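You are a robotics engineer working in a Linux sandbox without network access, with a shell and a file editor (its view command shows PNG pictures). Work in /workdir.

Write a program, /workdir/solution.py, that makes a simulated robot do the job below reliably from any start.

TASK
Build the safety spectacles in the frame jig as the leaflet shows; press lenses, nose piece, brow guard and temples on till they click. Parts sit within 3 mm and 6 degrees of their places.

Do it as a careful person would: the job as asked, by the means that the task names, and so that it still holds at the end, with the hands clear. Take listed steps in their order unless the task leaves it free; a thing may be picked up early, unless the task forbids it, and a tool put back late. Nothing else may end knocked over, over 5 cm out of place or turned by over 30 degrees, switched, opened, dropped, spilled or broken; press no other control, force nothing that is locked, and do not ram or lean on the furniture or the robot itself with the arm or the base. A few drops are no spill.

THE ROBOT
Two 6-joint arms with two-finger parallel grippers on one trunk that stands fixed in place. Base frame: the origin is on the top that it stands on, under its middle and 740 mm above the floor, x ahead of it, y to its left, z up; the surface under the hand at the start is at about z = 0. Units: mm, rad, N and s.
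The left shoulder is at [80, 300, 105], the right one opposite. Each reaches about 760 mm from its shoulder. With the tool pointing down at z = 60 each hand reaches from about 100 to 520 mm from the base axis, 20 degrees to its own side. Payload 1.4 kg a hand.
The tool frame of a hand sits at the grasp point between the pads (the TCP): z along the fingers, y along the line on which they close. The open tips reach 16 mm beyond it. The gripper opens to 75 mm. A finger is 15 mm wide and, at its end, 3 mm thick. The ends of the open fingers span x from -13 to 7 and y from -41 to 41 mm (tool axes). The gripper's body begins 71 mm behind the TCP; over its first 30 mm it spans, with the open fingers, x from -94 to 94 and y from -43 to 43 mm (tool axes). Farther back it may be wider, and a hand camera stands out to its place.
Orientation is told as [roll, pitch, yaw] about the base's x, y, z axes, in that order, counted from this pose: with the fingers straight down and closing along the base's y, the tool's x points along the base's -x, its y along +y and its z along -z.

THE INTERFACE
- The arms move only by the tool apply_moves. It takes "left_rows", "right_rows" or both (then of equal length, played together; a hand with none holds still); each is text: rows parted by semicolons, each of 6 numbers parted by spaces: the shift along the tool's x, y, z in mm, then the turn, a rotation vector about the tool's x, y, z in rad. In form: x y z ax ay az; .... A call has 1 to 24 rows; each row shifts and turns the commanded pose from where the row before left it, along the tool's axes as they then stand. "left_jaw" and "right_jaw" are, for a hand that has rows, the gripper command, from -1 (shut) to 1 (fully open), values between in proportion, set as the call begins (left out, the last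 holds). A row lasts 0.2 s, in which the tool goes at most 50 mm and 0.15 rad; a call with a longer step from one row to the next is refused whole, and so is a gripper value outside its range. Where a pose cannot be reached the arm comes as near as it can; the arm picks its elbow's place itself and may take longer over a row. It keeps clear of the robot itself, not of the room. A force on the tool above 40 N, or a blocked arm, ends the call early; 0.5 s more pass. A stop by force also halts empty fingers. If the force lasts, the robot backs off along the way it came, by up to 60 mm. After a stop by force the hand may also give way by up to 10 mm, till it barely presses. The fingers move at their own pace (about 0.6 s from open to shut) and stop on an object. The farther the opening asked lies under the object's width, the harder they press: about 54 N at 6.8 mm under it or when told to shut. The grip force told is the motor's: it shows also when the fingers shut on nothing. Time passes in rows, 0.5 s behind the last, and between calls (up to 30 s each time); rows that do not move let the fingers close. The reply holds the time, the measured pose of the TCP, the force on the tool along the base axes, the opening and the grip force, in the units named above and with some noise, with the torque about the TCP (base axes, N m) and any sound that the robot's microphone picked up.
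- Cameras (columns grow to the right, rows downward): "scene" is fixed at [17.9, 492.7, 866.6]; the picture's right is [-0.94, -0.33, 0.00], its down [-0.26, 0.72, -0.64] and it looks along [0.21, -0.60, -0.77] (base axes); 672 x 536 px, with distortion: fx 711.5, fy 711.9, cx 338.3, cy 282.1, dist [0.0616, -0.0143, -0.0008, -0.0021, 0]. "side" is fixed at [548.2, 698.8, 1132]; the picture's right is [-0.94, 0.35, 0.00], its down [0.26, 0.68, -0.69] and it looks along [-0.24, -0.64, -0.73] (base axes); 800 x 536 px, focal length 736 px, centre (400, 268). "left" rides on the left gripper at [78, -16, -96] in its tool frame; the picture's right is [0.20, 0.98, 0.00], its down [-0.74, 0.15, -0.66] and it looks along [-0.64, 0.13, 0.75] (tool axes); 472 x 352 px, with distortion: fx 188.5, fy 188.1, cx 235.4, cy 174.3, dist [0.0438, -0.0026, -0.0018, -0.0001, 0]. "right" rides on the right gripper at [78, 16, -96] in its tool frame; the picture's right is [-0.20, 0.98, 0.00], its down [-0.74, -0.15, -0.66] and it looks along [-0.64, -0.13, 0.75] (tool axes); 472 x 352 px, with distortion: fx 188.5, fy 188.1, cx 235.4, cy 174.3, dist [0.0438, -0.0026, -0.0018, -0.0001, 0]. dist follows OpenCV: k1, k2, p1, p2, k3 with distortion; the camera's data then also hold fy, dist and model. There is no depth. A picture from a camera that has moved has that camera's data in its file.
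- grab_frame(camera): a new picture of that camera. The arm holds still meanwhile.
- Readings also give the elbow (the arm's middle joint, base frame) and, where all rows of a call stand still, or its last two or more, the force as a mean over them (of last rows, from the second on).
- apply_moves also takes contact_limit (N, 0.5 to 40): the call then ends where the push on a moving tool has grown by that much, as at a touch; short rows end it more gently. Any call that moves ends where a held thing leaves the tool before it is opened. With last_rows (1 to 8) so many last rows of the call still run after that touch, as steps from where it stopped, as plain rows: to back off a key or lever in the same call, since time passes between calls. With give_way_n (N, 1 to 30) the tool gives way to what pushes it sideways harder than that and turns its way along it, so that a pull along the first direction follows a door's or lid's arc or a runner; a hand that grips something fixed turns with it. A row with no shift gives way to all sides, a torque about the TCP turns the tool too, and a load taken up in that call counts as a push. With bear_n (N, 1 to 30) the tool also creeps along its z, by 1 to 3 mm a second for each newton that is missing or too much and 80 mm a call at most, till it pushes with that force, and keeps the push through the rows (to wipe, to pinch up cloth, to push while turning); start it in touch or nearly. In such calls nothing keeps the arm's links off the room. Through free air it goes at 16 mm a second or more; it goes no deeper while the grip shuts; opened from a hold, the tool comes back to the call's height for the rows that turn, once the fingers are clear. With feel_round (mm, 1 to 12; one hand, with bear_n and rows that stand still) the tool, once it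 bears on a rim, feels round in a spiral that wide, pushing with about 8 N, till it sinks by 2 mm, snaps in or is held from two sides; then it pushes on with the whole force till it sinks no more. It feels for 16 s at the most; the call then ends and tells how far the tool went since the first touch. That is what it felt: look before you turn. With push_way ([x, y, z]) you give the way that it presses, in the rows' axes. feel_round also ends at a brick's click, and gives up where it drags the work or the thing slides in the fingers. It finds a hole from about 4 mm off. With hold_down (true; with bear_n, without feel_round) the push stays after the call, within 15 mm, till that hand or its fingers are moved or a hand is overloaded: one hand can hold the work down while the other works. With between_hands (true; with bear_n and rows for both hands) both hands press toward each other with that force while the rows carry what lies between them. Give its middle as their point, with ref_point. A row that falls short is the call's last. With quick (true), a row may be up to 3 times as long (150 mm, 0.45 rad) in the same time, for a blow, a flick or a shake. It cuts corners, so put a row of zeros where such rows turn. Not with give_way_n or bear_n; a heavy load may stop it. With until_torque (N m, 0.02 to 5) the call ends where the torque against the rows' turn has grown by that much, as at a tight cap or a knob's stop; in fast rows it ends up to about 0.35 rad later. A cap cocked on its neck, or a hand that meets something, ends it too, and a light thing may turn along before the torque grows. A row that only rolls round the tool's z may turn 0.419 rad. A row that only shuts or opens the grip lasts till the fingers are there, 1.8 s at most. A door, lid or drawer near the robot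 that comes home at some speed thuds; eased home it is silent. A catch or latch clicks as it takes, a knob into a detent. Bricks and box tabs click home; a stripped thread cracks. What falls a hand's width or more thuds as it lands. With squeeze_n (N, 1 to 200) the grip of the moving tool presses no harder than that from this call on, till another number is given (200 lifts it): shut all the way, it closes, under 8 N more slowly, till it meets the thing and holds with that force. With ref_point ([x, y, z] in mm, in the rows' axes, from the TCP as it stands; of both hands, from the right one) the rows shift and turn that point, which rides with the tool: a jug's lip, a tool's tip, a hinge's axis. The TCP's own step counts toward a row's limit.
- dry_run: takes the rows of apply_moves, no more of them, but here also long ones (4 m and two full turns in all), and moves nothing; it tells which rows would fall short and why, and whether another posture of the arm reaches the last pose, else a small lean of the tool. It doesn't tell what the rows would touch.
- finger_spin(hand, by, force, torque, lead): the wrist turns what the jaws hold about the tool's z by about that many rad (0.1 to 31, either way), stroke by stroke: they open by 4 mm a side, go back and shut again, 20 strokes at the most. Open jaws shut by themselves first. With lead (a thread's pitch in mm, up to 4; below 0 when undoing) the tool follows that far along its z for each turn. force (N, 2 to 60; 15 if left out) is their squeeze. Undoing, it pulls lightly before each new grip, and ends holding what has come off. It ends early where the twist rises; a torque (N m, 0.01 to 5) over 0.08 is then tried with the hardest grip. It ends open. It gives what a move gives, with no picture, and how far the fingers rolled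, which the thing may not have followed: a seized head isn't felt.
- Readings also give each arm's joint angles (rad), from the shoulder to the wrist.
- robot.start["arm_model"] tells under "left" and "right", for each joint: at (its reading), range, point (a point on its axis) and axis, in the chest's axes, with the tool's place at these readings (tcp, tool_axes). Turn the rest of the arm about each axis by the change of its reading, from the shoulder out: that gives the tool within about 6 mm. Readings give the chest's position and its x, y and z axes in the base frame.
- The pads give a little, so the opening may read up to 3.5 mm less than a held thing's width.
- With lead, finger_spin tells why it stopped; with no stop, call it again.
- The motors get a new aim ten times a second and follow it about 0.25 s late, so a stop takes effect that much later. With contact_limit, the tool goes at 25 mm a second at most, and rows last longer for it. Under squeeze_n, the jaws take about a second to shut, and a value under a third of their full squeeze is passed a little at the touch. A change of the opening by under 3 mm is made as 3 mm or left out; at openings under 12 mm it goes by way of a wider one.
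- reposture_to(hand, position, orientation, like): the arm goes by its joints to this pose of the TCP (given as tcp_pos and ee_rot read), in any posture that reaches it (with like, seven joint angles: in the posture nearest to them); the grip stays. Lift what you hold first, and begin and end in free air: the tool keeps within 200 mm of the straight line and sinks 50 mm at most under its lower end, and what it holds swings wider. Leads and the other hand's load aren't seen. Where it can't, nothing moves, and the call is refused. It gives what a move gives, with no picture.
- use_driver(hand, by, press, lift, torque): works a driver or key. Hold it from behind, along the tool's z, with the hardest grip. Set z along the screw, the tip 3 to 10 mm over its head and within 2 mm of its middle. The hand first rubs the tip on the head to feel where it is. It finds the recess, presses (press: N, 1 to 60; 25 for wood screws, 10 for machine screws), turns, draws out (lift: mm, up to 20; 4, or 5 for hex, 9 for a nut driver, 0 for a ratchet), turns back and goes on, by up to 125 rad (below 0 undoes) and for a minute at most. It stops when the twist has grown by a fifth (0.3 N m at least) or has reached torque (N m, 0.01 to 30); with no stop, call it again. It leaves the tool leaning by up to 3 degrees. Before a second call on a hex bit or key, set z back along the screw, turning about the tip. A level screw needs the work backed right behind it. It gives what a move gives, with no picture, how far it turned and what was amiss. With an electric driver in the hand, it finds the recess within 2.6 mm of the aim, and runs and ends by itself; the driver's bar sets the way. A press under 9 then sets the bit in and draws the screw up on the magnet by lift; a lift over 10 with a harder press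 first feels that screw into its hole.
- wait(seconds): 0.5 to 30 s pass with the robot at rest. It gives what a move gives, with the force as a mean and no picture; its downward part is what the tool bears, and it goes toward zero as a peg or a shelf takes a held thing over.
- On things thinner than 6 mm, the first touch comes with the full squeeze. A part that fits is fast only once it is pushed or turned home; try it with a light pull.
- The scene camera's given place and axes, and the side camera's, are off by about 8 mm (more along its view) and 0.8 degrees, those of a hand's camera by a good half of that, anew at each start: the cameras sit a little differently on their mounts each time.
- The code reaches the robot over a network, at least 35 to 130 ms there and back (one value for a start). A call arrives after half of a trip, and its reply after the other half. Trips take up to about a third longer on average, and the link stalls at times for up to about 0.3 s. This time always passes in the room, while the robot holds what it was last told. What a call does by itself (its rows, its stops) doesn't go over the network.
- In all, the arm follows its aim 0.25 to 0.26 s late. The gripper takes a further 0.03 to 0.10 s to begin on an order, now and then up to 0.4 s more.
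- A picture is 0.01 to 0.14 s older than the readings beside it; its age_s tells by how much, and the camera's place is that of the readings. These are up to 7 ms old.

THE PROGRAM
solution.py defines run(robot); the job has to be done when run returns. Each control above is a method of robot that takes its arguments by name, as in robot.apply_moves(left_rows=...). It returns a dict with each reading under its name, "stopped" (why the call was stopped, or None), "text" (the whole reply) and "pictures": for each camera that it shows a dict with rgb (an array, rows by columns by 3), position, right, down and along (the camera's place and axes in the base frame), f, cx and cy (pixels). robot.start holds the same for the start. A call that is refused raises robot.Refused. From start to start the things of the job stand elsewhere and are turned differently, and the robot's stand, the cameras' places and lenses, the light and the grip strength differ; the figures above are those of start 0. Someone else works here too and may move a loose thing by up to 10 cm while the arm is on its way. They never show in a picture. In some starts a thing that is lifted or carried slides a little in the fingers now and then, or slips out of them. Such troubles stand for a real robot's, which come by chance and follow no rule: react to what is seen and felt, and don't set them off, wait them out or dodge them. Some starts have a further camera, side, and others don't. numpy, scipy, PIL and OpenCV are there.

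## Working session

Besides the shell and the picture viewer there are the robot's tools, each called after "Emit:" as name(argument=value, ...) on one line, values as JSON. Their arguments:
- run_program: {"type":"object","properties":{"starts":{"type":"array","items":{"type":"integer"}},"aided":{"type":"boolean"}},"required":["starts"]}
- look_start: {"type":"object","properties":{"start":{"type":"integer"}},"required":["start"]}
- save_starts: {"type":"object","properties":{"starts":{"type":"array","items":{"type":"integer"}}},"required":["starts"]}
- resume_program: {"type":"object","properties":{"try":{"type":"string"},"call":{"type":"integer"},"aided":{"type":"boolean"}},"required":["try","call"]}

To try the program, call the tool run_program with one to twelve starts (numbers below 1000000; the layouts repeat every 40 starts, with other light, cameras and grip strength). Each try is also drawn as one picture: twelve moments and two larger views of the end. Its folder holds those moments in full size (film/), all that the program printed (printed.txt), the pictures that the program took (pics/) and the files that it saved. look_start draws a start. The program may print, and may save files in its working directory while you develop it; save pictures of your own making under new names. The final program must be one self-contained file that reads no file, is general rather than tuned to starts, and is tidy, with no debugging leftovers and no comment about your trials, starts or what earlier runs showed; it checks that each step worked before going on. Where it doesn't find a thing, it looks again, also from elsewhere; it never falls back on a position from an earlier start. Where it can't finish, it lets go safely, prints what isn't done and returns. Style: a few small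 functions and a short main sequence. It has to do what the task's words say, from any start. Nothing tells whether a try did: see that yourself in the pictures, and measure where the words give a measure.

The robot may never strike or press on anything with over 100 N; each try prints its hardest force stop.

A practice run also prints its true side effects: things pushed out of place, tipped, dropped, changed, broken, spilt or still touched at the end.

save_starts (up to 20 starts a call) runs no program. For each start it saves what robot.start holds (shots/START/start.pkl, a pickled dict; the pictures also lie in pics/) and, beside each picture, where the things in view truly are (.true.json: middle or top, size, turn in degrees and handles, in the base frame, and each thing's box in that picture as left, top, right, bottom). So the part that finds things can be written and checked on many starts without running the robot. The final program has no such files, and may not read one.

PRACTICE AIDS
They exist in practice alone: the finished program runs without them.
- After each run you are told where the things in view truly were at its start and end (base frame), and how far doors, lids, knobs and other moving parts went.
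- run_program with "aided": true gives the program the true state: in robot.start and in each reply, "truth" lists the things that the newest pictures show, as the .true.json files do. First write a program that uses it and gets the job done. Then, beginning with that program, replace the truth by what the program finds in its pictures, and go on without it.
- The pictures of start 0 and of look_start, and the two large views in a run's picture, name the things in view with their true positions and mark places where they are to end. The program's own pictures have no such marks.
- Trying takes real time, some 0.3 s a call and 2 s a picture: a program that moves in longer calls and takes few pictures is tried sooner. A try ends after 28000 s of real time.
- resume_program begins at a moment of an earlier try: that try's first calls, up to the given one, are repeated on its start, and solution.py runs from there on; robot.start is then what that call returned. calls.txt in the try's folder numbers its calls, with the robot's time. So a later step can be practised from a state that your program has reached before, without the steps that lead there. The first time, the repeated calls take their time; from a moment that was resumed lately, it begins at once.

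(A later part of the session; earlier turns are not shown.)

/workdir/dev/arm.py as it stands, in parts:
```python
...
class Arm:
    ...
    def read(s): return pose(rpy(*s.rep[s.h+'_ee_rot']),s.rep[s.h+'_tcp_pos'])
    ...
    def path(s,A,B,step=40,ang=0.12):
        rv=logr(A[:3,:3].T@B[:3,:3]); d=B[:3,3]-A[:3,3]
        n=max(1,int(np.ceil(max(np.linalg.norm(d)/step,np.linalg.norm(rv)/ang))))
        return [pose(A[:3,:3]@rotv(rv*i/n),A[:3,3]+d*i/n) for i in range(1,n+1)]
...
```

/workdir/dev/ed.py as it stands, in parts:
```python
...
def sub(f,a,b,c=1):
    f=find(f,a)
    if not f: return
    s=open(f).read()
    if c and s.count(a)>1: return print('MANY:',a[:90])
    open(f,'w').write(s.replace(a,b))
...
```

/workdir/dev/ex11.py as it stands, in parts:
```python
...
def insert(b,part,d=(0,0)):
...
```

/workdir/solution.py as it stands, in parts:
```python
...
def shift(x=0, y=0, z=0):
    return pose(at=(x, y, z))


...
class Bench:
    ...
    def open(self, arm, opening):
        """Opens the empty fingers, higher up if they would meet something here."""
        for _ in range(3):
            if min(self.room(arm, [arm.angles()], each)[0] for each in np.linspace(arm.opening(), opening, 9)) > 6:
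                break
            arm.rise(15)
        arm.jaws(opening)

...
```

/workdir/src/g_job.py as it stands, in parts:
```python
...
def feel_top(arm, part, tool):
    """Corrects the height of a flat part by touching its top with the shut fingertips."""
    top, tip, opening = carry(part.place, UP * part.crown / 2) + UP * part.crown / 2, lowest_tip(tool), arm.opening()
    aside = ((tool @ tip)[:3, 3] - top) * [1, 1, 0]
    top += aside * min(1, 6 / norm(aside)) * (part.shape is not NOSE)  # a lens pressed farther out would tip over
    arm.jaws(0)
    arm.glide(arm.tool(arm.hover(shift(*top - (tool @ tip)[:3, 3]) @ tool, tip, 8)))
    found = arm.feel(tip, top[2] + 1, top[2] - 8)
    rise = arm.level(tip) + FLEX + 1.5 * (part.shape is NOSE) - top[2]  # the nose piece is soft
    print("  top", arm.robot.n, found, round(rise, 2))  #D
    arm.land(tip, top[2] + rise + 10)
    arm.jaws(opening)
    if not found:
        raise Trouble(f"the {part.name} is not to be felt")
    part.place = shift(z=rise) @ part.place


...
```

```bash
cd /workdir; cat src/d_arm.py
```

```text
# ---------------------------------------------------------------- arms

JOINTS = [0, 1, 3, 4, 5, 6]
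SHOULDER, WRIST = np.eye(6)[1], np.array([0, 0, 0, 1, 1, 1])
GAIN = np.array([80, 80, 80, 10, 10, 10]) * 1e3  # N mm for each rad that a joint is off its aim
DRAG = np.array([5, 6, 14, 13, 12, 12]) * 1e-3  # rad by which friction keeps an unloaded joint behind its aim
WRIST_BALLS = np.array([(80, 0, -104, 30), (77, 0, -131, 38), (0, 0, -112, 46), (0, 0, -145, 38),
                        (0, 42, -85, 22), (0, -42, -85, 22)], float)
LINK_RADIUS = 38
TIPS = shift(1.4, 0, 16)
FLEX = 0.6  # mm by which the arm gives, unseen by its joints, in a light touch


def lowest_tip(tool):
    """Where the shut fingertips meet a level face."""
    return TIPS @ shift(x=-5.5 * np.clip(tool[2, 0] / 0.1, -1, 1))


def hand_balls(opening):
    """Centres and radii of balls that cover the wrist, the fingers and the palm."""
    loops = [a + (b - a) * t for solid in finger_solids(opening) for a, b in solid for t in (0, 1 / 3, 2 / 3, 0.99)]
    fingers = [np.linspace(loop[k], loop[k + 1], int(np.ptp(loop[:, 0]) ** 0.5) + 1) for loop in loops for k in (0, 2)]
    palm = [*product(np.linspace(-92, 40, 12), np.linspace(-1, 1, 7), [-71]),
            *product([-88], np.linspace(-1, 1, 9), [-62])]
    points = np.vstack(fingers + [(x, y * (26 + opening / 2 if x < 10 else 43), z) for x, y, z in palm])
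    return np.vstack([WRIST_BALLS[:, :3], points]), np.r_[WRIST_BALLS[:, 3], 0.06 * (16 - points[:, 2])]


class Arm:
    """One arm. Its joint angles are the true ones as far as they are known: the readings plus bias."""

    def __init__(self, robot, side):
        self.robot, self.side, self.reply = robot, side, robot.start
        model, chest = robot.start["arm_model"][side], np.array(robot.start["chest position"])
        self.zero, self.limits, self.pivots, axes = (np.array(model[key], float)[JOINTS]
                                                     for key in ("at", "range", "point", "axis"))
        self.pivots, self.axes = self.pivots + chest, axes / norm(axes, axis=1)[:, None]
        self.home = pose(Rotation.from_matrix(np.array(model["tool_axes"]).T).as_matrix(), model["tcp"] + chest)
        self.bias, self.base = np.zeros(6), np.eye(4)
        self.lags = {way: np.zeros(6) for way in (-1, 0, 1)}  # how far joints rest off their aim, by the way they came
        self.eye = inv(self.reading()) @ camera_pose(robot.start["pictures"][side])  # the camera's pose on the tool
        self.aim, self.synced = self.reading(), False  # the pose last sent, and whether the robot still aims at it
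        self.other = None
        self.seen = []  # joint readings, and the frame's pose before the camera at them
        self.load = self.grip = self.held = None  # the part in the fingers, the grip meant, and its pose in the tool
        self.clicks = 0  # how often the present part was heard to snap in, less how often it popped out

    def move_base(self, move):
        """Takes on an error of the base's pose."""
        self.pivots, self.axes = carry(move, self.pivots), self.axes @ move[:3, :3].T
        self.home, self.aim, self.base = move @ self.home, move @ self.aim, move @ self.base

    def chain(self, angles):
        """Tool poses, joint pivots and joint axes for rows of joint angles."""
        angles = np.atleast_2d(angles)
        links, pivots, axes = np.tile(np.eye(4), (len(angles), 1, 1)), [], []
        for change, pivot, axis in zip((angles - self.zero).T, self.pivots, self.axes):
            pivots.append(links[:, :3, :3] @ pivot + links[:, :3, 3])
            axes.append(links[:, :3, :3] @ axis)
            step = np.tile(np.eye(4), (len(angles), 1, 1))
            step[:, :3, :3] = Rotation.from_rotvec(change[:, None] * axis).as_matrix()
            step[:, :3, 3] = pivot - step[:, :3, :3] @ pivot
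            links = links @ step
        return links @ self.home, np.stack(pivots, 1), np.stack(axes, 1)

    def tool(self, angles=None):
        return self.chain(self.angles() if angles is None else angles)[0][0]

    def rates(self, angles, point):
        """How a point that rides with the tool shifts and turns with each joint."""
        _, pivots, axes = self.chain(angles)
        return np.c_[np.cross(axes[0], point - pivots[0]), axes[0]].T

    def solve(self, tools, seed=None):
        """Joint angles for tool poses, and how far they stay from their limits (negative: out of reach)."""
        tools = np.reshape(tools, (-1, 4, 4))
        angles = np.tile([0, 0.45, 1.4, 1.2, 1.57, 0] if seed is None else seed, (len(tools), 1))
        if seed is None:
            bearing = np.arctan2(*(tools[:, :2, 3] - 150 * tools[:, :2, 2] - self.pivots[0, :2]).T[::-1])
            angles[:, 0] = bearing * self.axes[0, 2]
            angles[:, 5] = (bearing - np.arctan2(-tools[:, 0, 1], tools[:, 1, 1])) * self.axes[0, 2]
        for _ in range(30):
            now, pivots, axes = self.chain(angles)
            miss = gap(tools, now) * [1, 1, 1, 200, 200, 200]
            if np.abs(miss).max() < 1e-3:
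                break
            rates = np.concatenate([np.cross(axes, now[:, None, :3, 3] - pivots), 200 * axes], 2)
            step = np.linalg.solve(rates @ rates.transpose(0, 2, 1) + np.eye(6), rates @ miss[..., None])[..., 0]
            angles += step / np.maximum(1, np.abs(step).max(1) / 0.4)[:, None]
        angles[:, 5] = (angles[:, 5] + np.pi) % (2 * np.pi) - np.pi
        room = np.minimum(angles - self.bias - self.limits[:, 0], self.limits[:, 1] - angles + self.bias).min(1)
        room = np.minimum(room, ([1.13, 1.3] - np.abs(angles[:, [2, 4]] - np.pi / 2)).min(1))  # neither folded nor taut
        return angles, np.where(norm(miss, axis=1) < 0.5, room, -1)

    def reach(self, tool):
        (angles,), (spare,) = self.solve(tool)
        if spare < 0:
            raise NoWay(f"out of the {self.side} arm's reach")
        return angles

    def reading(self):
        axes = Rotation.from_euler("xyz", self.reply[self.side + "_ee_rot"]).as_matrix()
        return self.base @ pose(axes, self.reply[self.side + "_tcp_pos"]) @ DOWN

    def angles(self):
        return self.solve(self.reading(), np.array(self.reply[self.side + "_joint angles"])[JOINTS])[0][0] + self.bias

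    def opening(self):
        return self.reply[self.side + "_gripper_width"]

    def pinches(self):
        return self.reply[self.side + "_gripper_force"] > 3 and self.opening() > 0.4

    def body(self, angles, opening, loaded=True):
        """Centres and radii of balls that cover the links, the hand and its load."""
        tools, pivots, axes = self.chain(angles)
        forearm = pivots[:, 3] - pivots[:, 2]
        pivots = np.insert(pivots, 3, pivots[:, 2] - 0.27 * np.cross(axes[:, 2], forearm), 1)  # the forearm is cranked
        points, radii = hand_balls(opening)
        load = carry(self.held, self.load.shape.points[::12]) if self.load and loaded else np.zeros((0, 3))
        links = np.stack([pivots[:, k] + (pivots[:, k + 1] - pivots[:, k]) * t
                          for k, count in enumerate((1, 5, 1, 6, 2)) for t in np.arange(count) / count], 1)
        return (np.hstack([links, carry(tools, np.vstack([points, load]))]),
                np.r_[np.full(15, LINK_RADIUS), radii, np.zeros(len(load))])

    def drag(self, angles):
        """How far friction keeps each joint behind its aim. The shoulder's grows as the arm reaches out."""
        return DRAG + SHOULDER * 3.5e-5 * norm((self.chain(angles)[1][0, 4] - self.pivots[0])[:2])

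    def play(self, angles, opening=None, **options):
        """Sends the aim through rows of joint angles."""
        if opening is not None:
            options[self.side + "_jaw"] = float(np.clip(opening / 37.5 - 1, -1, 1))
        if not self.synced:
            self.resync()
        rows = []
        for aim in self.chain(np.array(angles) - self.bias + self.lags[0])[0]:
            step = gap(inv(self.aim) @ aim, np.eye(4))
            count = int(max(norm(step[:3]) / 48, norm(step[3:]) / 0.145)) + 1
            back = Rotation.from_rotvec(np.outer(np.arange(count), -step[3:] / count))
            rows += [" ".join(f"{value:.5f}" for value in np.r_[moved, step[3:]] / count)
                     for moved in back.apply(step[:3])]
            self.aim = aim
        for first in range(0, len(rows), 24):
            problem = self.send(**{self.side + "_rows": "; ".join(rows[first:first + 24])}, **options)
            if problem:
                self.resync()
                raise (NoWay if problem == "out of reach" else Trouble)(f"{self.side} arm: {problem}")

    def send(self, **arguments):
        """Makes one call and tells what went wrong in it, if anything."""
        try:
            self.reply = self.other.reply = self.robot.apply_moves(**arguments)
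        except self.robot.Refused as refusal:
            return str(refusal)
        stopped = self.listen(self.reply)["stopped"] or ""
        if self.load and ("left the tool" in stopped or self.opening() < 0.3 * self.grip.width):
            part, self.load = self.load, None
            part.place, part.last_at, part.lost = None, (self.tool() @ TIPS)[:3, 3] * [1, 1, 0], True
            return f"the {part.name} has slipped out"
        return stopped or ("out of reach" if "out of reach" in self.reply["text"] else None)

    def listen(self, reply):
        heard = str(reply.get("heard"))
        self.clicks += heard.count("snap") - heard.count("pop")
        if reply.get("heard"): print("   heard", self.robot.n, heard)  #D
        return reply

    def resync(self):
        """Sets the robot's aim to the present pose, so that it is known. That shifts the other arm's aim too."""
        self.aim, self.synced, self.other.synced = self.reading(), True, False
        at, turned, like = (self.reply[f"{self.side}_{key}"] for key in ("tcp_pos", "ee_rot", "joint angles"))
        with suppress(self.robot.Refused):
            reply = self.robot.reposture_to(hand=self.side, position=at, orientation=turned, like=like)
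            self.reply = self.listen(reply)

    def between(self, start, goal, pace):
        """Joint angles on the way from start to goal, so many mm apart."""
        probe = self.chain(np.linspace(start, goal, 9))[0]
        steps = gap(probe[1:], probe[:-1])
        length = 8 * max(norm(steps[:, :3], axis=1).max(), 250 * norm(steps[:, 3:], axis=1).max())
        return list(np.linspace(start, goal, int(length / pace) + 2)[1:])

    def ways_out(self, angles):
        """Joint angles at which the tool is drawn back or lifted from where it is at these."""
        tool = self.tool(angles)
        steps = product((30, 60, 100), (UP, -tool[:3, 2], 0.6 * (UP - tool[:3, 2]), 0.7 * (tool[:3, 0] - tool[:3, 2])))
        ends, spare = self.solve([shift(*length * way) @ tool for length, way in steps], angles)
        return ends[spare > 0.03]

    def within_limits(self, angles):
        return np.clip(angles, *(self.limits.T + self.bias + [[0.035], [-0.035]]))

    def glide(self, tool, pace=8):
        """Moves the tool on a straight line, aiming past the joints' friction."""
        start = self.angles()
        here = self.tool(start)
        step = gap(tool, here)
        count = int(max(norm(step[:3]), 200 * norm(step[3:])) / pace) + 1
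        way, spare = self.solve([twist(here, step * t) for t in np.linspace(0, 1, count + 1)[1:]], start)
        if spare.min() < -0.25:
            raise NoWay(f"out of the {self.side} arm's reach")
        way = self.within_limits(way)
        way += self.drag(way[-1]) * np.clip((way[-1] - start) / 0.004, -1, 1)
        self.play([*way, way[-1]])

    def rise(self, height, pace=8):
        self.glide(shift(z=height) @ self.tool(), pace)

    def jaws(self, opening, squeeze=200):
        """Opens or shuts the fingers and waits till they rest. The squeeze is not raised on what they let go."""
        self.play([self.angles()] * 4, opening, **{} if self.pinches() else {"squeeze_n": squeeze})
        for _ in range(5):
            before = self.opening()
            if abs(before - opening) < 1:
                break
            self.play([self.angles()] * 2)
            if abs(self.opening() - before) < 0.3:
                break

    def landing(self, angles, rider, level):
        """The joint angles after the shoulder alone has taken a pose that rides with the tool to a level."""
        for _ in range(3):
            point = (self.tool(angles) @ rider)[:3, 3]
            angles = angles + SHOULDER * (level - point[2]) / self.rates(angles, point)[2, 1]
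        return angles

    def nudge(self, goal, joints=1, clear=UP):
        """Sets some joints finely. They stick, so each takes a run-up, from the clear side, and its lag is learnt."""
        drag = self.drag(goal)
        ways = joints * np.where(clear @ self.rates(goal, (self.tool(goal) @ TIPS)[:3, 3])[:3] > 50, -1, 1)
        back = goal - ways * (1.7 * drag + 0.007)
        ahead = goal + ways * drag + sum(self.lags[way] * (ways == way) for way in (-1, 1))
        self.play([back, back, ahead, ahead])
        miss = np.clip(goal - self.angles(), -0.006, 0.006)
        for way, lags in self.lags.items():
            self.lags[way] = np.clip(lags + 0.2 * miss * ((ways == way) | (way == 0)), -0.008, 0.008)

    def hover(self, tool, rider, height):
        """Joint angles from which the shoulder alone, sinking the rider by that height, takes the tool to a pose."""
        return self.landing(self.reach(tool), rider, (tool @ rider)[2, 3] + height)

    def line_up(self, rider, goal, within, clear=UP):
        """Sets the wrist so that a landing takes the rider to within so many mm of the goal."""
        rest = self.angles()
        for attempt in range(6):
            landing = self.landing(self.angles(), rider, goal[2, 3])
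            place = self.tool(landing) @ rider
            rates = self.rates(landing, place[:3, 3])
            rates = (rates - np.outer(rates[:, 1], rates[2] / rates[2, 1]))[[0, 1, 5], 3:]
            change = np.r_[0, 0, 0, np.linalg.solve(rates, gap(goal, place)[[0, 1, 5]])]
            joints = WRIST * (np.abs(change) > within * (1 + attempt / 4) / np.array([1, 1, 1, 240, 190, 35]))
            if not attempt: miss = gap(goal, place)[[0, 1, 5]] * [1, 1, 57.3]  #D
            if not joints.any():
                break
            self.nudge(np.where(WRIST, self.angles() + joints * np.clip(change, -0.04, 0.04), rest), joints, clear)
        print("     line", self.robot.n, attempt, miss, gap(goal, place)[[0, 1, 5]] * [1, 1, 57.3], (self.lags[0] * 1e3).round(), (self.lags[1] * 1e3).round())  #D

    def level(self, rider):
        return (self.tool() @ rider)[2, 3]

    def land(self, rider, level):
        """Takes the rider to a level by the shoulder alone, while friction holds the other joints."""
        start = self.angles()
        goal = self.landing(start, rider, level)
        drag = SHOULDER * self.drag(goal) * np.sign(goal - start)
        self.play([angles + drag for angles in self.between(start, goal, 2) + [goal]])

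    def settle(self, rider, level):
        """Lands the rider at a level, and again from above, with an allowance, if it has come to rest far from it."""
        aim = level
        for attempt in range(4):
            if attempt:
                self.land(rider, level + 8)
            self.land(rider, aim)
            print("     settle", self.robot.n, round(self.level(rider) - level, 2))  #D
            if abs(self.level(rider) - level) < 1.6 + attempt / 5:
                break
            aim -= np.clip(self.level(rider) - level, -3, 3) / 2

    def feel(self, rider, high, low):
        """Lands the rider at ever lower levels. Tells whether something has held it up."""
        start = self.angles()
        step = -0.008 * self.rates(start, (self.tool() @ rider)[:3, 3])[2, 1]
        self.land(rider, high)
        for level in np.arange(high - step, low - 2 * step, -step):
            before = self.level(rider)
            self.play([self.landing(start, rider, level) + SHOULDER * self.drag(start)] * 2)
            print("      feel", self.robot.n, round(before, 2), round(level, 1), round(self.level(rider), 2), self.reply[self.side + "_wrist_force"])  #D
            if self.level(rider) > max(level + 1.4 * step, before - 0.4 * step):
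                return True
            if self.level(rider) < low:
                break
        return False

    def push(self, start, rider, force):
        """Bears straight down with about that force on a rider that is held up at these joint angles."""
        strain = SHOULDER * self.drag(start) - force * self.rates(start, (self.tool(start) @ rider)[:3, 3])[2] / GAIN
        self.play([start + strain * share for share in (0.8, 0.9, 1, 1)])

    def look(self):
        picture = self.listen(self.robot.grab_frame(camera=self.side))["pictures"][self.side]
        return View(picture, self.tool() @ self.eye)
```

```bash
cd /workdir; sed -n 277,335p src/g_job.py; cat dev/build.py; cat dev/harness.py
```

```text
        taker.glide(giver.tool() @ giver.held @ grip.tool @ shift(z=-back), 5)
    close_on(taker, part, giver.tool() @ giver.held, grip)
    let_go(bench, giver)
    giver.glide(giver.tool() @ standoff(part, given))
    bench.park(giver)


def table_turn(bench, part, grip, wanted):
    """Where the part could be set down from a grip to be taken anew, or None."""
    places = (spare_place(bench, part, grip, rest, onward) for rest, onward in stages(part, wanted))
    return next((place for place in places if place is not None), None)


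def askew(grips, place):
    """The steeper of some grips, held off a little and turned one way or another: the fingers square the part."""
    skews = [(TIPS @ turn(x=lean, z=spin) @ shift(z=-back) @ inv(TIPS), np.hypot(lean, spin) / 6 + back)
             for lean, spin, back in product((-14, 0, 14), (-16, 0, 16), (1.5, 3))]
    return [grip._replace(skew=skew, cost=grip.cost + cost)
            for grip in grips if (place @ grip.tool)[2, 2] < -0.8 for skew, cost in skews]


def ranked(bench, part, grips, costs):
    """The usable grips, best first. After picks that failed, chance has a say."""
    costs = costs + bench.dice.uniform(0, 3 * part.misses, len(costs))
    return [grips[k] for k in np.argsort(costs) if costs[k] < np.inf]


def first_grip(bench, part, wanted):
    """The best grip on the part as it lies: one that suits its seat, else one that leads to a wanted one, or None."""
    square = [grip for grip in part.grips if grip.cost < DIAGONAL]
    for grips in (square, askew(square, part.place), part.grips, askew(part.grips, part.place)):
        costs = table_costs(bench, part, part.place, grips)
        later = seat_costs(bench, part, grips)
        print(part.name, "grips", len(grips), np.isfinite(later).sum(), np.isfinite(costs).sum(), "best", (costs / 2 + later).min(initial=99))  #D
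        for grip in ranked(bench, part, grips, costs / 2 + later):
            return grip
        grips = ranked(bench, part, grips, costs)
        for rest, onward in stages(part, wanted):
            able = [grip for grip in grips if leaning(grip, rest) is not None]
            for grip in sorted(able, key=lambda grip: (leaning(grip, rest) @ grip.tool)[2, 2] > -0.8)[:8]:
                if spare_place(bench, part, grip, rest, onward) is not None:
                    return grip
        if grip := passing_grip(bench, part, grips, wanted):
            return grip
    return None


def drag_plan(bench, part):
    """How the shut fingertips could touch a part and drag it to where it can be gripped in more ways; or None."""
    def along(way):
        return [shift(*way * share) @ part.place for share in (1, 0.6, 0.3, 0)]

    def is_free(way):
        return clearance(bench.blocks(part), carry(np.array(along(way)[:3]), part.shape.points) + 3 * UP).min() > 0

    def grips_after(way):
        return np.isfinite(table_costs(bench, part, along(way)[0], part.grips)).sum() * bench.dice.uniform(1, 2)

    inmost = min(((grip.tool @ TIPS)[:3, 3] for grip in part.grips), key=lambda spot: norm(spot - part.shape.middle))
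import sys,glob,re
src=''.join(open(f).read() for f in sorted(glob.glob('src/*.py')))
if sys.argv[1:]==['final']:
    src='\n'.join(l for l in src.split('\n') if not l.endswith('#D'))
else:
    src+='\n'+open('dev/harness.py').read()+''.join(open(f'dev/{a}.py').read() for a in sys.argv[1:])
open('solution.py','w').write(src)
import pickle, time, traceback
np.set_printoptions(precision=2,suppress=True,linewidth=170)
LOG=[]; DEG=np.array([1,1,1,57.3,57.3,57.3])
class Rec:
    def __init__(s,robot): s._r=robot; s.start=robot.start; s.Refused=robot.Refused; s.truth={}; s.n=0; s.see(robot.start)
    def see(s,rep):
        for t in rep.get('truth') or []: s.truth[t['name']+(str(round(t['centre'][0]/30)) if t['name'] in('click temple',) else '')]=t
    def __getattr__(s,k):
        def call(**kw):
            rep=getattr(s._r,k)(**kw); s.see(rep); s.n+=1; s.last=rep
            LOG.append(dict(kind=k,n=s.n,kw=kw,rep=rep)); return rep
        return call
def note(tag,**kw): LOG.append(dict(kind='note',tag=tag,**kw))
def fmt(T,ref=np.eye(4)): return gap(inv(ref)@T,np.eye(4))*[1,1,1,57.3,57.3,57.3]
def snap(b,views,part,place,tag=''):
    note('snap',views=[dict(camera=v.camera,rgb=v.rgb.clip(0,255).astype(np.uint8),f=v.focal[0],fy=v.focal[1],cx=v.centre[0],cy=v.centre[1],dist=v.lens) for v in views],n=b.robot.n,part=part and part.name,place=place,frame=b.frame,
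         hands=[(a.opening(),a.tool()) for a in (b.right,b.left)],label=tag)
def state(b,part,tag,rider=None):
    R=b.right; rider=R.held if rider is None else rider; print('    ',tag,b.robot.n,fmt(R.tool()@rider,b.frame@part.seat)[:3 if rider is not R.held else 6],'F',R.reply['right_wrist_force'],'w',R.opening())
_run=globals().get('run')
def run(robot):
    r=Rec(robot); LOG.append(dict(kind='start',rep=robot.start)); t=time.process_time()
    try: globals().get('main',_run)(r)
    except Exception: print(traceback.format_exc()[-1500:])
    finally: pickle.dump(LOG,open('log.pkl','wb')); print('cpu %.0f s, %d pics'%(time.process_time()-t,sum(e['kind']=='grab_frame' for e in LOG)),r.n,'calls, fitted',sum(x.startswith('FITTED') for x in DBG)); open('dbg.txt','w').write(''.join(DBG))
ARMKEYS='pivots axes home bias base lags eye aim clicks held'.split()
def checkpoint(b,part):
    print('==',part.name,'call',b.robot.n,'t',b.right.reply['time_s'])
    note('state',n=b.robot.n,part=part.name,state=pickle.dumps(dict(arms=[{k:getattr(a,k) for k in ARMKEYS}|dict(load=a.load and a.load.name,grip=a.grip and tuple(a.grip),zero=a.zero) for a in(b.right,b.left)],frame=b.frame,
        parts=[(p.place,p.fitted,p.handled) for p in b.parts],stands={p.name:s for p,s in b.stands.items()},pics={c:{k:v for k,v in p.items() if k!='rgb'} for c,p in b.robot.start['pictures'].items()})))
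def restore(robot,blob):
    S=pickle.loads(blob); robot.start=dict(robot.start,pictures=S['pics']); b=Bench(robot); P={p.name:p for p in b.parts}
    for a,s in zip((b.right,b.left),S['arms']): a.__dict__.update(s); a.load=P.get(a.load); a.grip=a.grip and Grip(*a.grip)
    for p,s in zip(b.parts,S['parts']): p.place,p.fitted,p.handled=s
    b.frame=S['frame']; b.stands={P[k]:v for k,v in S['stands'].items()}; b.unseen=[]; return b
import builtins, io
DBG=[]; MAXT=9
def print(*a,**k):
    o=io.StringIO(); builtins.print(*a,file=o); t=o.getvalue(); DBG.append(t)
    if t.startswith(('Troub','Traceb','cpu','Not done','Done')) or FAKE: builtins.print(t,end='')
    if t.startswith('TROUBLE') and sum(x.startswith('TROUBLE') for x in DBG)>=MAXT: raise RuntimeError('too many troubles')
FAKE=False
LIMIT=1300
FORCE=False
```

```bash
cd /workdir; cat > /tmp/e.py <<'EOF'
import sys; sys.path.insert(0,'dev')
from ed import *
sub('src/g_job.py','''    part.place = shift(z=rise) @ part.place
''','''    part.place, arm.synced = shift(z=rise) @ part.place, False
''')
EOF
python /tmp/e.py; python dev/build.py on; python -c "import ast;ast.parse(open('solution.py').read())"; cat dev/on.py; python dev/build.py final; awk 'length>120' solution.py; wc solution.py; python dev/build.py on
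```

```text
# go on with the next part after a failure
TRIES=5
def main(robot):
    b=Bench(robot); bad=[]
    for step in (learn_hands, learn_right_arm, survey, learn_left_arm): insist(b,step)
    for p in b.parts:
        checkpoint(b,p); b.right.clicks=0
        try: insist(b,mount,p)
        except Trouble: bad.append(p.name); clear_hands(b)
        if robot.n>LIMIT or len(bad)>2: break
    clear_hands(b); print('Not done' if bad else 'Done',bad)
  2176  14247 109760 solution.py
```

```bash
cd /workdir; cat src/e_bench.py
```

```text
# ---------------------------------------------------------------- parts

# The tool's pose in the part's frame, the part's width there, and by how much the fingers come at it askew.
Grip = namedtuple("Grip", "tool width cost skew", defaults=[np.eye(4)])
ACROSS_X, ACROSS_Y, ACROSS_Z = turn(z=90) @ DOWN, DOWN, turn(x=90) @ DOWN
UPRIGHT, UPSIDE_DOWN = [np.eye(4)], [turn(y=180)]
ROUGH, DIAGONAL = 20, 40  # the costs of a grip that only serves to move a part, and of one on its corners
ON_EDGE, ON_SIDE = [turn(x=90), turn(x=-90)], [turn(y=90), turn(y=-90)]


def block(*sides):
    return prism(oblong(*sides[:4]), *sides[4:])


def boxes(solids, place):
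    """Each solid's bounding box, as the way into its frame and its half sizes."""
    corners = [np.vstack(solid[0]) for solid in solids]
    return [(inv(place @ shift(*(each.min(0) + each.max(0)) / 2)), np.ptp(each, axis=0) / 2) for each in corners]


def clearance(blocks, centres, radii=0):
    """How far each row of balls stays from the boxes."""
    room = np.full(centres.shape[:-2], np.inf)
    for inward, half in blocks:
        outside = np.abs(carry(inward, centres)) - half
        distance = norm(np.maximum(outside, 0), axis=-1) + np.minimum(outside.max(-1), 0)
        room = np.minimum(room, (distance - radii).min(-1))
    return room


def on_table(shape, place):
    return shift(z=-carry(place, shape.points)[:, 2].min()) @ place


def pinches(shape, point, facing, width, cost, pitches=range(0, 360, 10)):
    """The grips with the fingertips at a point in which nothing wider comes between the fingers."""
    for pitch, roll in product(pitches, (0, 180)):
        tool = shift(*point) @ facing @ turn(y=pitch) @ turn(z=roll) @ inv(TIPS)
        x, y, z = carry(inv(tool), shape.points).T
        between = (z < 17) & (x < 8) & (x > 0.86 * (z - 16) - 5.5)
        if (np.abs(y[between]) < width / 2 + 0.8).all() and (z > -52).all():
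            yield Grip(tool, width, cost)


class Part:
    """A part and its seat in the frame.

    Its feet meet the peg or rim at entry mm over the seat, and it is on once they have sunk from there by sink.
    A low part is then pressed on its crown. spots tell where it may be pinched, turns how it may lie, stages how it
    may be set down to be taken anew, and stand is the board that it waits on.
    """

    def __init__(self, name, shape, seat, entry, sink, spots, turns, stages=(), feet=((0, 0, 0),), crown=None,
                 stand=(), squeeze=200, clicks=True):
        self.name, self.shape, self.seat, self.entry, self.sink = name, shape, shift(*seat), entry, sink
        self.feet, self.crown, self.stand, self.squeeze, self.clicks = feet, crown, stand, squeeze, clicks
        self.rests, self.stages = ([on_table(shape, each) for each in ways] for ways in (turns, stages))
        self.place = self.last_at = None  # last_at: the point on the table over which it was last known to be
        self.fitted = self.handled = self.lost = False
        self.jammed = False  # it was pressed where it lies and did not click
        self.misses = 0  # picks in a row that have failed
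        self.tried = []  # where beside its seat it has been set down in the present grip
        self.grips = [grip for spot in spots for grip in pinches(shape, *spot)]

    def middle(self):
        return carry(self.place, self.shape.middle)

    def stands(self):
        """Whether it is still on its board."""
        return bool(self.stand) and not self.handled

    def ways_to_lie(self):
        on_stand = [shift(z=-self.stand[0][0][0][0, 2])] if self.stand else []
        return on_stand if self.stands() else on_stand + self.rests

    def settled(self, place):
        """The nearest pose in which it lies in one of its ways, at its own level if that is plainly higher."""
        rests = [flat(place @ inv(rest)) @ rest for rest in self.ways_to_lie()]
        rest = min(rests, key=lambda rest: sum(apart(rest, place)))
        off = carry(place, self.shape.middle) - carry(rest, self.shape.middle)
        return shift(*off * [1, 1, off[2] > 5 and not self.stands()]) @ rest


def lens(name, shape, side):
    spots = [((x * side, 0, z), ACROSS_Y, 35.8, x / 20 + z / 4) for x in (5, 8) for z in (2.3, 3)]
    spots += [((x * side, 0, 3), ACROSS_Y, 35.8, ROUGH) for x in (-6, 0, 13)]
    spots += [((x, 0, 3), ACROSS_Z, 6, ROUGH) for x in (-14, 14)]
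    spots += [((0, 0, 3), turn(z=5 * side) @ ACROSS_X, 47, ROUGH + 3)]
    feet = [(x * side, -17.8, 0) for x in (-9, 14)]
    stand = [block(-46, 46, -42, 150, -20, -12), block(-11, 11, -11, 11, -12, -1)]
    return Part(name, shape, (35 * side, -2.85, 24.2), 1.7, 0, spots, UPRIGHT + UPSIDE_DOWN, UPRIGHT, feet, 5.6, stand)


def nose_piece():
    spots = [((0, y, z), ACROSS_X, 12, abs(z - 5) / 3 + y / 2) for y in (0, 2, 4) for z in (5, 7)]
    spots += [((x, y, 6), ACROSS_Z, 12, ROUGH + abs(x) / 2) for x, y in ((0, -2), (0, 2), (8, -15), (-8, -15))]
    spots += [((0, -14, z), ACROSS_X, 22.8, ROUGH + 1) for z in (4, 8)]
    for yaw, y in product(range(15, 180, 15), (-6, -1, 4)):
        points = carry(turn(z=-yaw), NOSE.points)
        span = points[np.abs(points[:, 1] - y) < 6, 0]
        middle = carry(turn(z=yaw), ((span.min() + span.max()) / 2, y, 5))
        width, pitches = np.ptp(span), (-30, -15, 0, 15, 30, 180)
        spots.append((middle, turn(z=yaw) @ ACROSS_X, width, DIAGONAL + width / 10, pitches))
    turns = UPRIGHT + [turn(x=-90), turn(y=90) @ turn(z=-12), turn(y=-90) @ turn(z=12)]
    return Part("nose piece", NOSE, (0, 6.8, 26.85), 6.15, 2, spots, turns, turns + UPSIDE_DOWN, crown=12, squeeze=16)


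def brow_guard():
    spots = [((x, 0, 6), ACROSS_Y, 8, abs(abs(x) - 22) / 10) for x in (-42, -27, -22, 22, 27, 42)]
    spots += [((x, y, 6.4), ACROSS_Z, 12.8, 1) for x in (-8, 0, 8) for y in (-1.5, 1.5)]
    turns = UPRIGHT + UPSIDE_DOWN + ON_EDGE
    return Part("brow guard", GUARD, (0, 21, 26.85), 5.15, 2.2, spots, turns, (), [(-30, 0, 0), (30, 0, 0)], 12.3)


PEG = [block(-46, 46, -40, 40, -8, 0), block(-1.3, 1.3, -3, 3, 0, 12)]


def shield(name, shape, side):
    spots = [((5 * side, y, z), ACROSS_X, 1.6, cost)
             for y, z, cost in ((-2, 26, 0), (-8, 18, 1), (-20, 10, 2), (-27, 7, ROUGH), (0, 36, ROUGH))]
    spots += [((5 * side, -13.6, 5), ACROSS_Y, 41.1, ROUGH + 4), ((4.5 * side, 2, 21), ACROSS_Z, 42, ROUGH),
              ((side, 0, 2.8), ACROSS_Z, 5.6, ROUGH), ((side, 0, 2.8), ACROSS_Y, 11.7, ROUGH)]
    on_collar = turn(y=-90 * side) @ twist(np.eye(4), np.array([0, 0, 0, 0, -0.183, -0.204]) * side)
    turns = UPRIGHT + [turn(y=90 * side), on_collar, turn(y=-8 * side) @ turn(x=-90)]
    return Part(name, shape, (69 * side, 15, 37.5), 20.5, 5, spots, turns, UPRIGHT, stand=PEG, clicks=False)


def temple(name, side):
    spots = [((0, 0, z), ACROSS_X, 4.2, cost)
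             for z, cost in ((45, 0), (60, 0.75), (22, ROUGH), (32, ROUGH), (70, ROUGH))]
    spots += [((0, 0, z), ACROSS_Y, 12.3 - z / 12.4, ROUGH) for z in (22, 32, 45, 60, 70)]
    spots += [((0, 0, z), ACROSS_Y, width, ROUGH + 4) for z, width in ((7, 11.4), (85, 7.2))]
    spots += [((0, 0, z), ACROSS_X, width, ROUGH + 4) for z, width in ((7, 6.2), (85, 5.6))]
    return Part(name, TEMPLE, (69 * side, 15, 44.5), 13.5, 5, spots, ON_SIDE + [turn(x=-91.5), turn(x=83)], stand=PEG)


def all_parts():
    """The parts in the leaflet's order."""
    return [lens("right lens", RIGHT_LENS, 1), lens("left lens", LEFT_LENS, -1), nose_piece(), brow_guard(),
            shield("right shield", RIGHT_SHIELD, 1), shield("left shield", LEFT_SHIELD, -1),
            temple("right temple", 1), temple("left temple", -1)]


# ---------------------------------------------------------------- the bench

# Fixed things around the frame, in its axes.
HINGE = [block(64.5, 73.7, 6.2, 25, 26, 37.5), block(67.7, 70.3, 12.1, 17.9, 37, 58), block(28, 32, 19, 23, 26, 32)]
JIG = [block(-98, 98, -47, 47, 0, 7), block(-82, 82, -32, 32, 7, 22), block(-78, 78, -29, 29, 22, 26.8),
       block(-1.6, 1.6, 4, 9.6, 26, 33)]
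JIG_STOPS = [block(31, 45, -34, -25.3, 8, 26.8), block(-45, -31, -34, -25.3, 8, 26.8)]
ROOM = [block(-2000, 2000, -2000, 2000, -100, 0), block(-2000, 2000, 390, 500, 0, 900),
        block(330, 500, -2000, 2000, 0, 900),
        block(-900, -330, -150, 400, 0, 45), block(-900, -330, 185, 400, 0, 280)]
LEAFLET = boxes([block(-260, 260, -2, 330, -200, 0)], shift(y=186) @ turn(x=54))
UNSEEN = [block(105, 600, -200, 200, 0, 135), block(-600, -105, -200, 200, 0, 135)]
UNKNOWN = [block(0, 900, -900, 900, -100, 135), block(520, 900, -900, 900, 0, 280), block(0, 900, -600, -415, 0, 900)]
BASES = [block(22, 98, 198, 402, 0, 12), block(22, 98, 262, 338, 0, 70)]
BASES += mirrored(BASES, 1)
MAST = [block(-30, 70, -50, 50, 0, 110), block(-10, 50, -30, 30, 0, 900)]


def between_bodies(body, other):
    """How far each pose of one arm's balls stays from the other arm's."""
    (centres, radii), ((fixed,), sizes) = body, other
    big = sizes > 10
    balls = norm(centres[:, :, None] - fixed[big], axis=3) - sizes[big]
    points = cKDTree(fixed[~big]).query(centres, distance_upper_bound=120)[0] - 3
    return (np.minimum(balls.min(2), points) - radii).min(1)


class Bench:
    """The two arms and what is known of the things around them."""

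    def __init__(self, robot):
        self.robot, self.right, self.left = robot, Arm(robot, "right"), Arm(robot, "left")
        self.right.other, self.left.other = self.left, self.right
        self.parts = all_parts()
        self.frame = None
        self.unseen = UNSEEN  # where tall things may stand that are not yet found
        self.stands = {}
        self.dice = np.random.default_rng(0)

    def twins(self, part):
        return [twin for twin in self.parts if twin is not part and twin.shape.paint is part.shape.paint]

    def note(self, part, place):
        part.place = place
        if part.stands() and place is not None:
            self.stands[part] = boxes(part.stand, place)

    def note_frame(self, place):
        self.frame = place
        for part in self.parts:
            part.place = place @ part.seat if part.fitted else part.place

    def blocks(self, without=None):
        if self.frame is None:
            return boxes(MAST + UNKNOWN, np.eye(4))
        blocks = boxes(JIG + ROOM + HINGE + mirrored(HINGE) + self.unseen, self.frame)
        blocks += boxes(MAST + BASES[::2], np.eye(4)) + sum(self.stands.values(), [])
        blocks += [(inward @ inv(self.frame), half) for inward, half in LEAFLET]
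        for part in self.parts:
            if part.place is not None and part is not without:
                blocks += boxes(part.shape.solids, part.place)
            if part.lost and part is not without:  # it may have dropped onto its seat
                blocks += boxes(part.shape.solids, self.frame @ part.seat)
        return blocks

    def room(self, arm, angles, opening, without=None, other=None):
        """How far the arm stays from the things, from itself and from the other arm, for rows of joint angles."""
        centres, radii = arm.body(angles, opening, arm.load is not without)
        own = (norm(centres[:, 15:, None] - centres[:, None, :6], axis=3).min(2) - radii[15:]).min(1) - LINK_RADIUS
        other = other or arm.other.body(arm.other.angles(), arm.other.opening())
        return np.min([clearance(self.blocks(without), centres[:, 3:], radii[3:]), own - 6,
                       between_bodies((centres, radii), other)], 0)

    def route(self, arm, goal, opening, narrow=0):
        """Joint angles at the corners of a clear way to the goal. Ways branch out from both ends till two join.

        For so many mm from an end, the way may be as narrow as that end; then it has to widen.
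        """
        start, dice = arm.angles(), self.dice
        ends, tips = self.room(arm, [start, goal], opening) - 1, arm.chain([start, goal])[0][:, None, :3, 3]

        def clear(one, other):
            way = np.array(arm.between(one, other, 12))
            beyond = np.maximum(norm(arm.chain(way)[0][:, :3, 3] - tips, axis=2) - narrow, 0)
            need = np.minimum((ends[:, None] + 0.15 * beyond).min(0), 16)
            return all((self.room(arm, way[k::4], opening) >= need[k::4]).all() for k in (2, 0, 1, 3) if k < len(way))

        if clear(start, goal):
            return [start, goal]
        trees, exits = ([[start]], [[goal]]), [list(dice.permutation(arm.ways_out(end))) for end in (start, goal)]
        for side in (0, 1) * 250:
            ways, onward = trees[side], trees[1 - side]
            way = ways[0 if exits[side] else dice.integers(len(ways))]
            lift = dice.uniform([-0.3, -1, -0.7, -0.7, -0.4, -0.4], [0.3, 0.2, 0.7, 0.7, 0.4, 0.4])
            step = (lift + dice.uniform(0, 1, 6) ** 2 * (onward[0][0] - way[-1])) * dice.uniform(0.1, 1)
            corner = exits[side].pop() if exits[side] else arm.within_limits(way[-1] + step)
            if clear(way[-1], corner):
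                ways.append(way + [corner])
                for rest in sorted(onward, key=lambda rest: norm(rest[-1] - corner) * dice.uniform(1, 2))[:3]:
                    if clear(corner, rest[-1]):
                        return (ways[-1] + rest[::-1])[::1 - 2 * side]
        if narrow < 100:
            return self.route(arm, goal, opening, narrow + 55)
        raise NoWay(f"no clear way for the {arm.side} arm")

    def travel(self, arm, goal):
        corners, rows = self.route(arm, goal, arm.opening()), []
        for start, end in zip(corners, corners[1:]):
            past = end + arm.drag(end) * np.clip((end - start) / 0.02, -1, 1)
            rows += arm.between(start, past, 32) + [past] if (end != start).any() or not rows else []
        arm.play(rows)
        arm.synced = False

    def open(self, arm, opening):
        """Opens the empty fingers, higher up if they would meet something here."""
        for _ in range(3):
            if min(self.room(arm, [arm.angles()], each)[0] for each in np.linspace(arm.opening(), opening, 9)) > 6:
                break
            arm.rise(15)
        arm.jaws(opening)

    def parking(self, arm):
        """Joint angles at which an arm is out of the other's way and out of the cameras' view."""
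        options = np.array([(swing, 0.1, 1.2, 0.8, np.pi / 2, 0) for swing in (-0.5, -0.25, 0, 0.1)])
        centres, radii = arm.body(options, 75, loaded=False)
        return options[np.argmax(np.minimum(clearance(self.blocks(), centres[:, 7:], radii[7:]), 30))]

    def parked(self, arm):
        return arm.body(self.parking(arm), 75, loaded=False)

    def park(self, arm):
        if np.abs(self.parking(arm) - arm.angles()).max() > 0.1:
            self.travel(arm, self.parking(arm))
```

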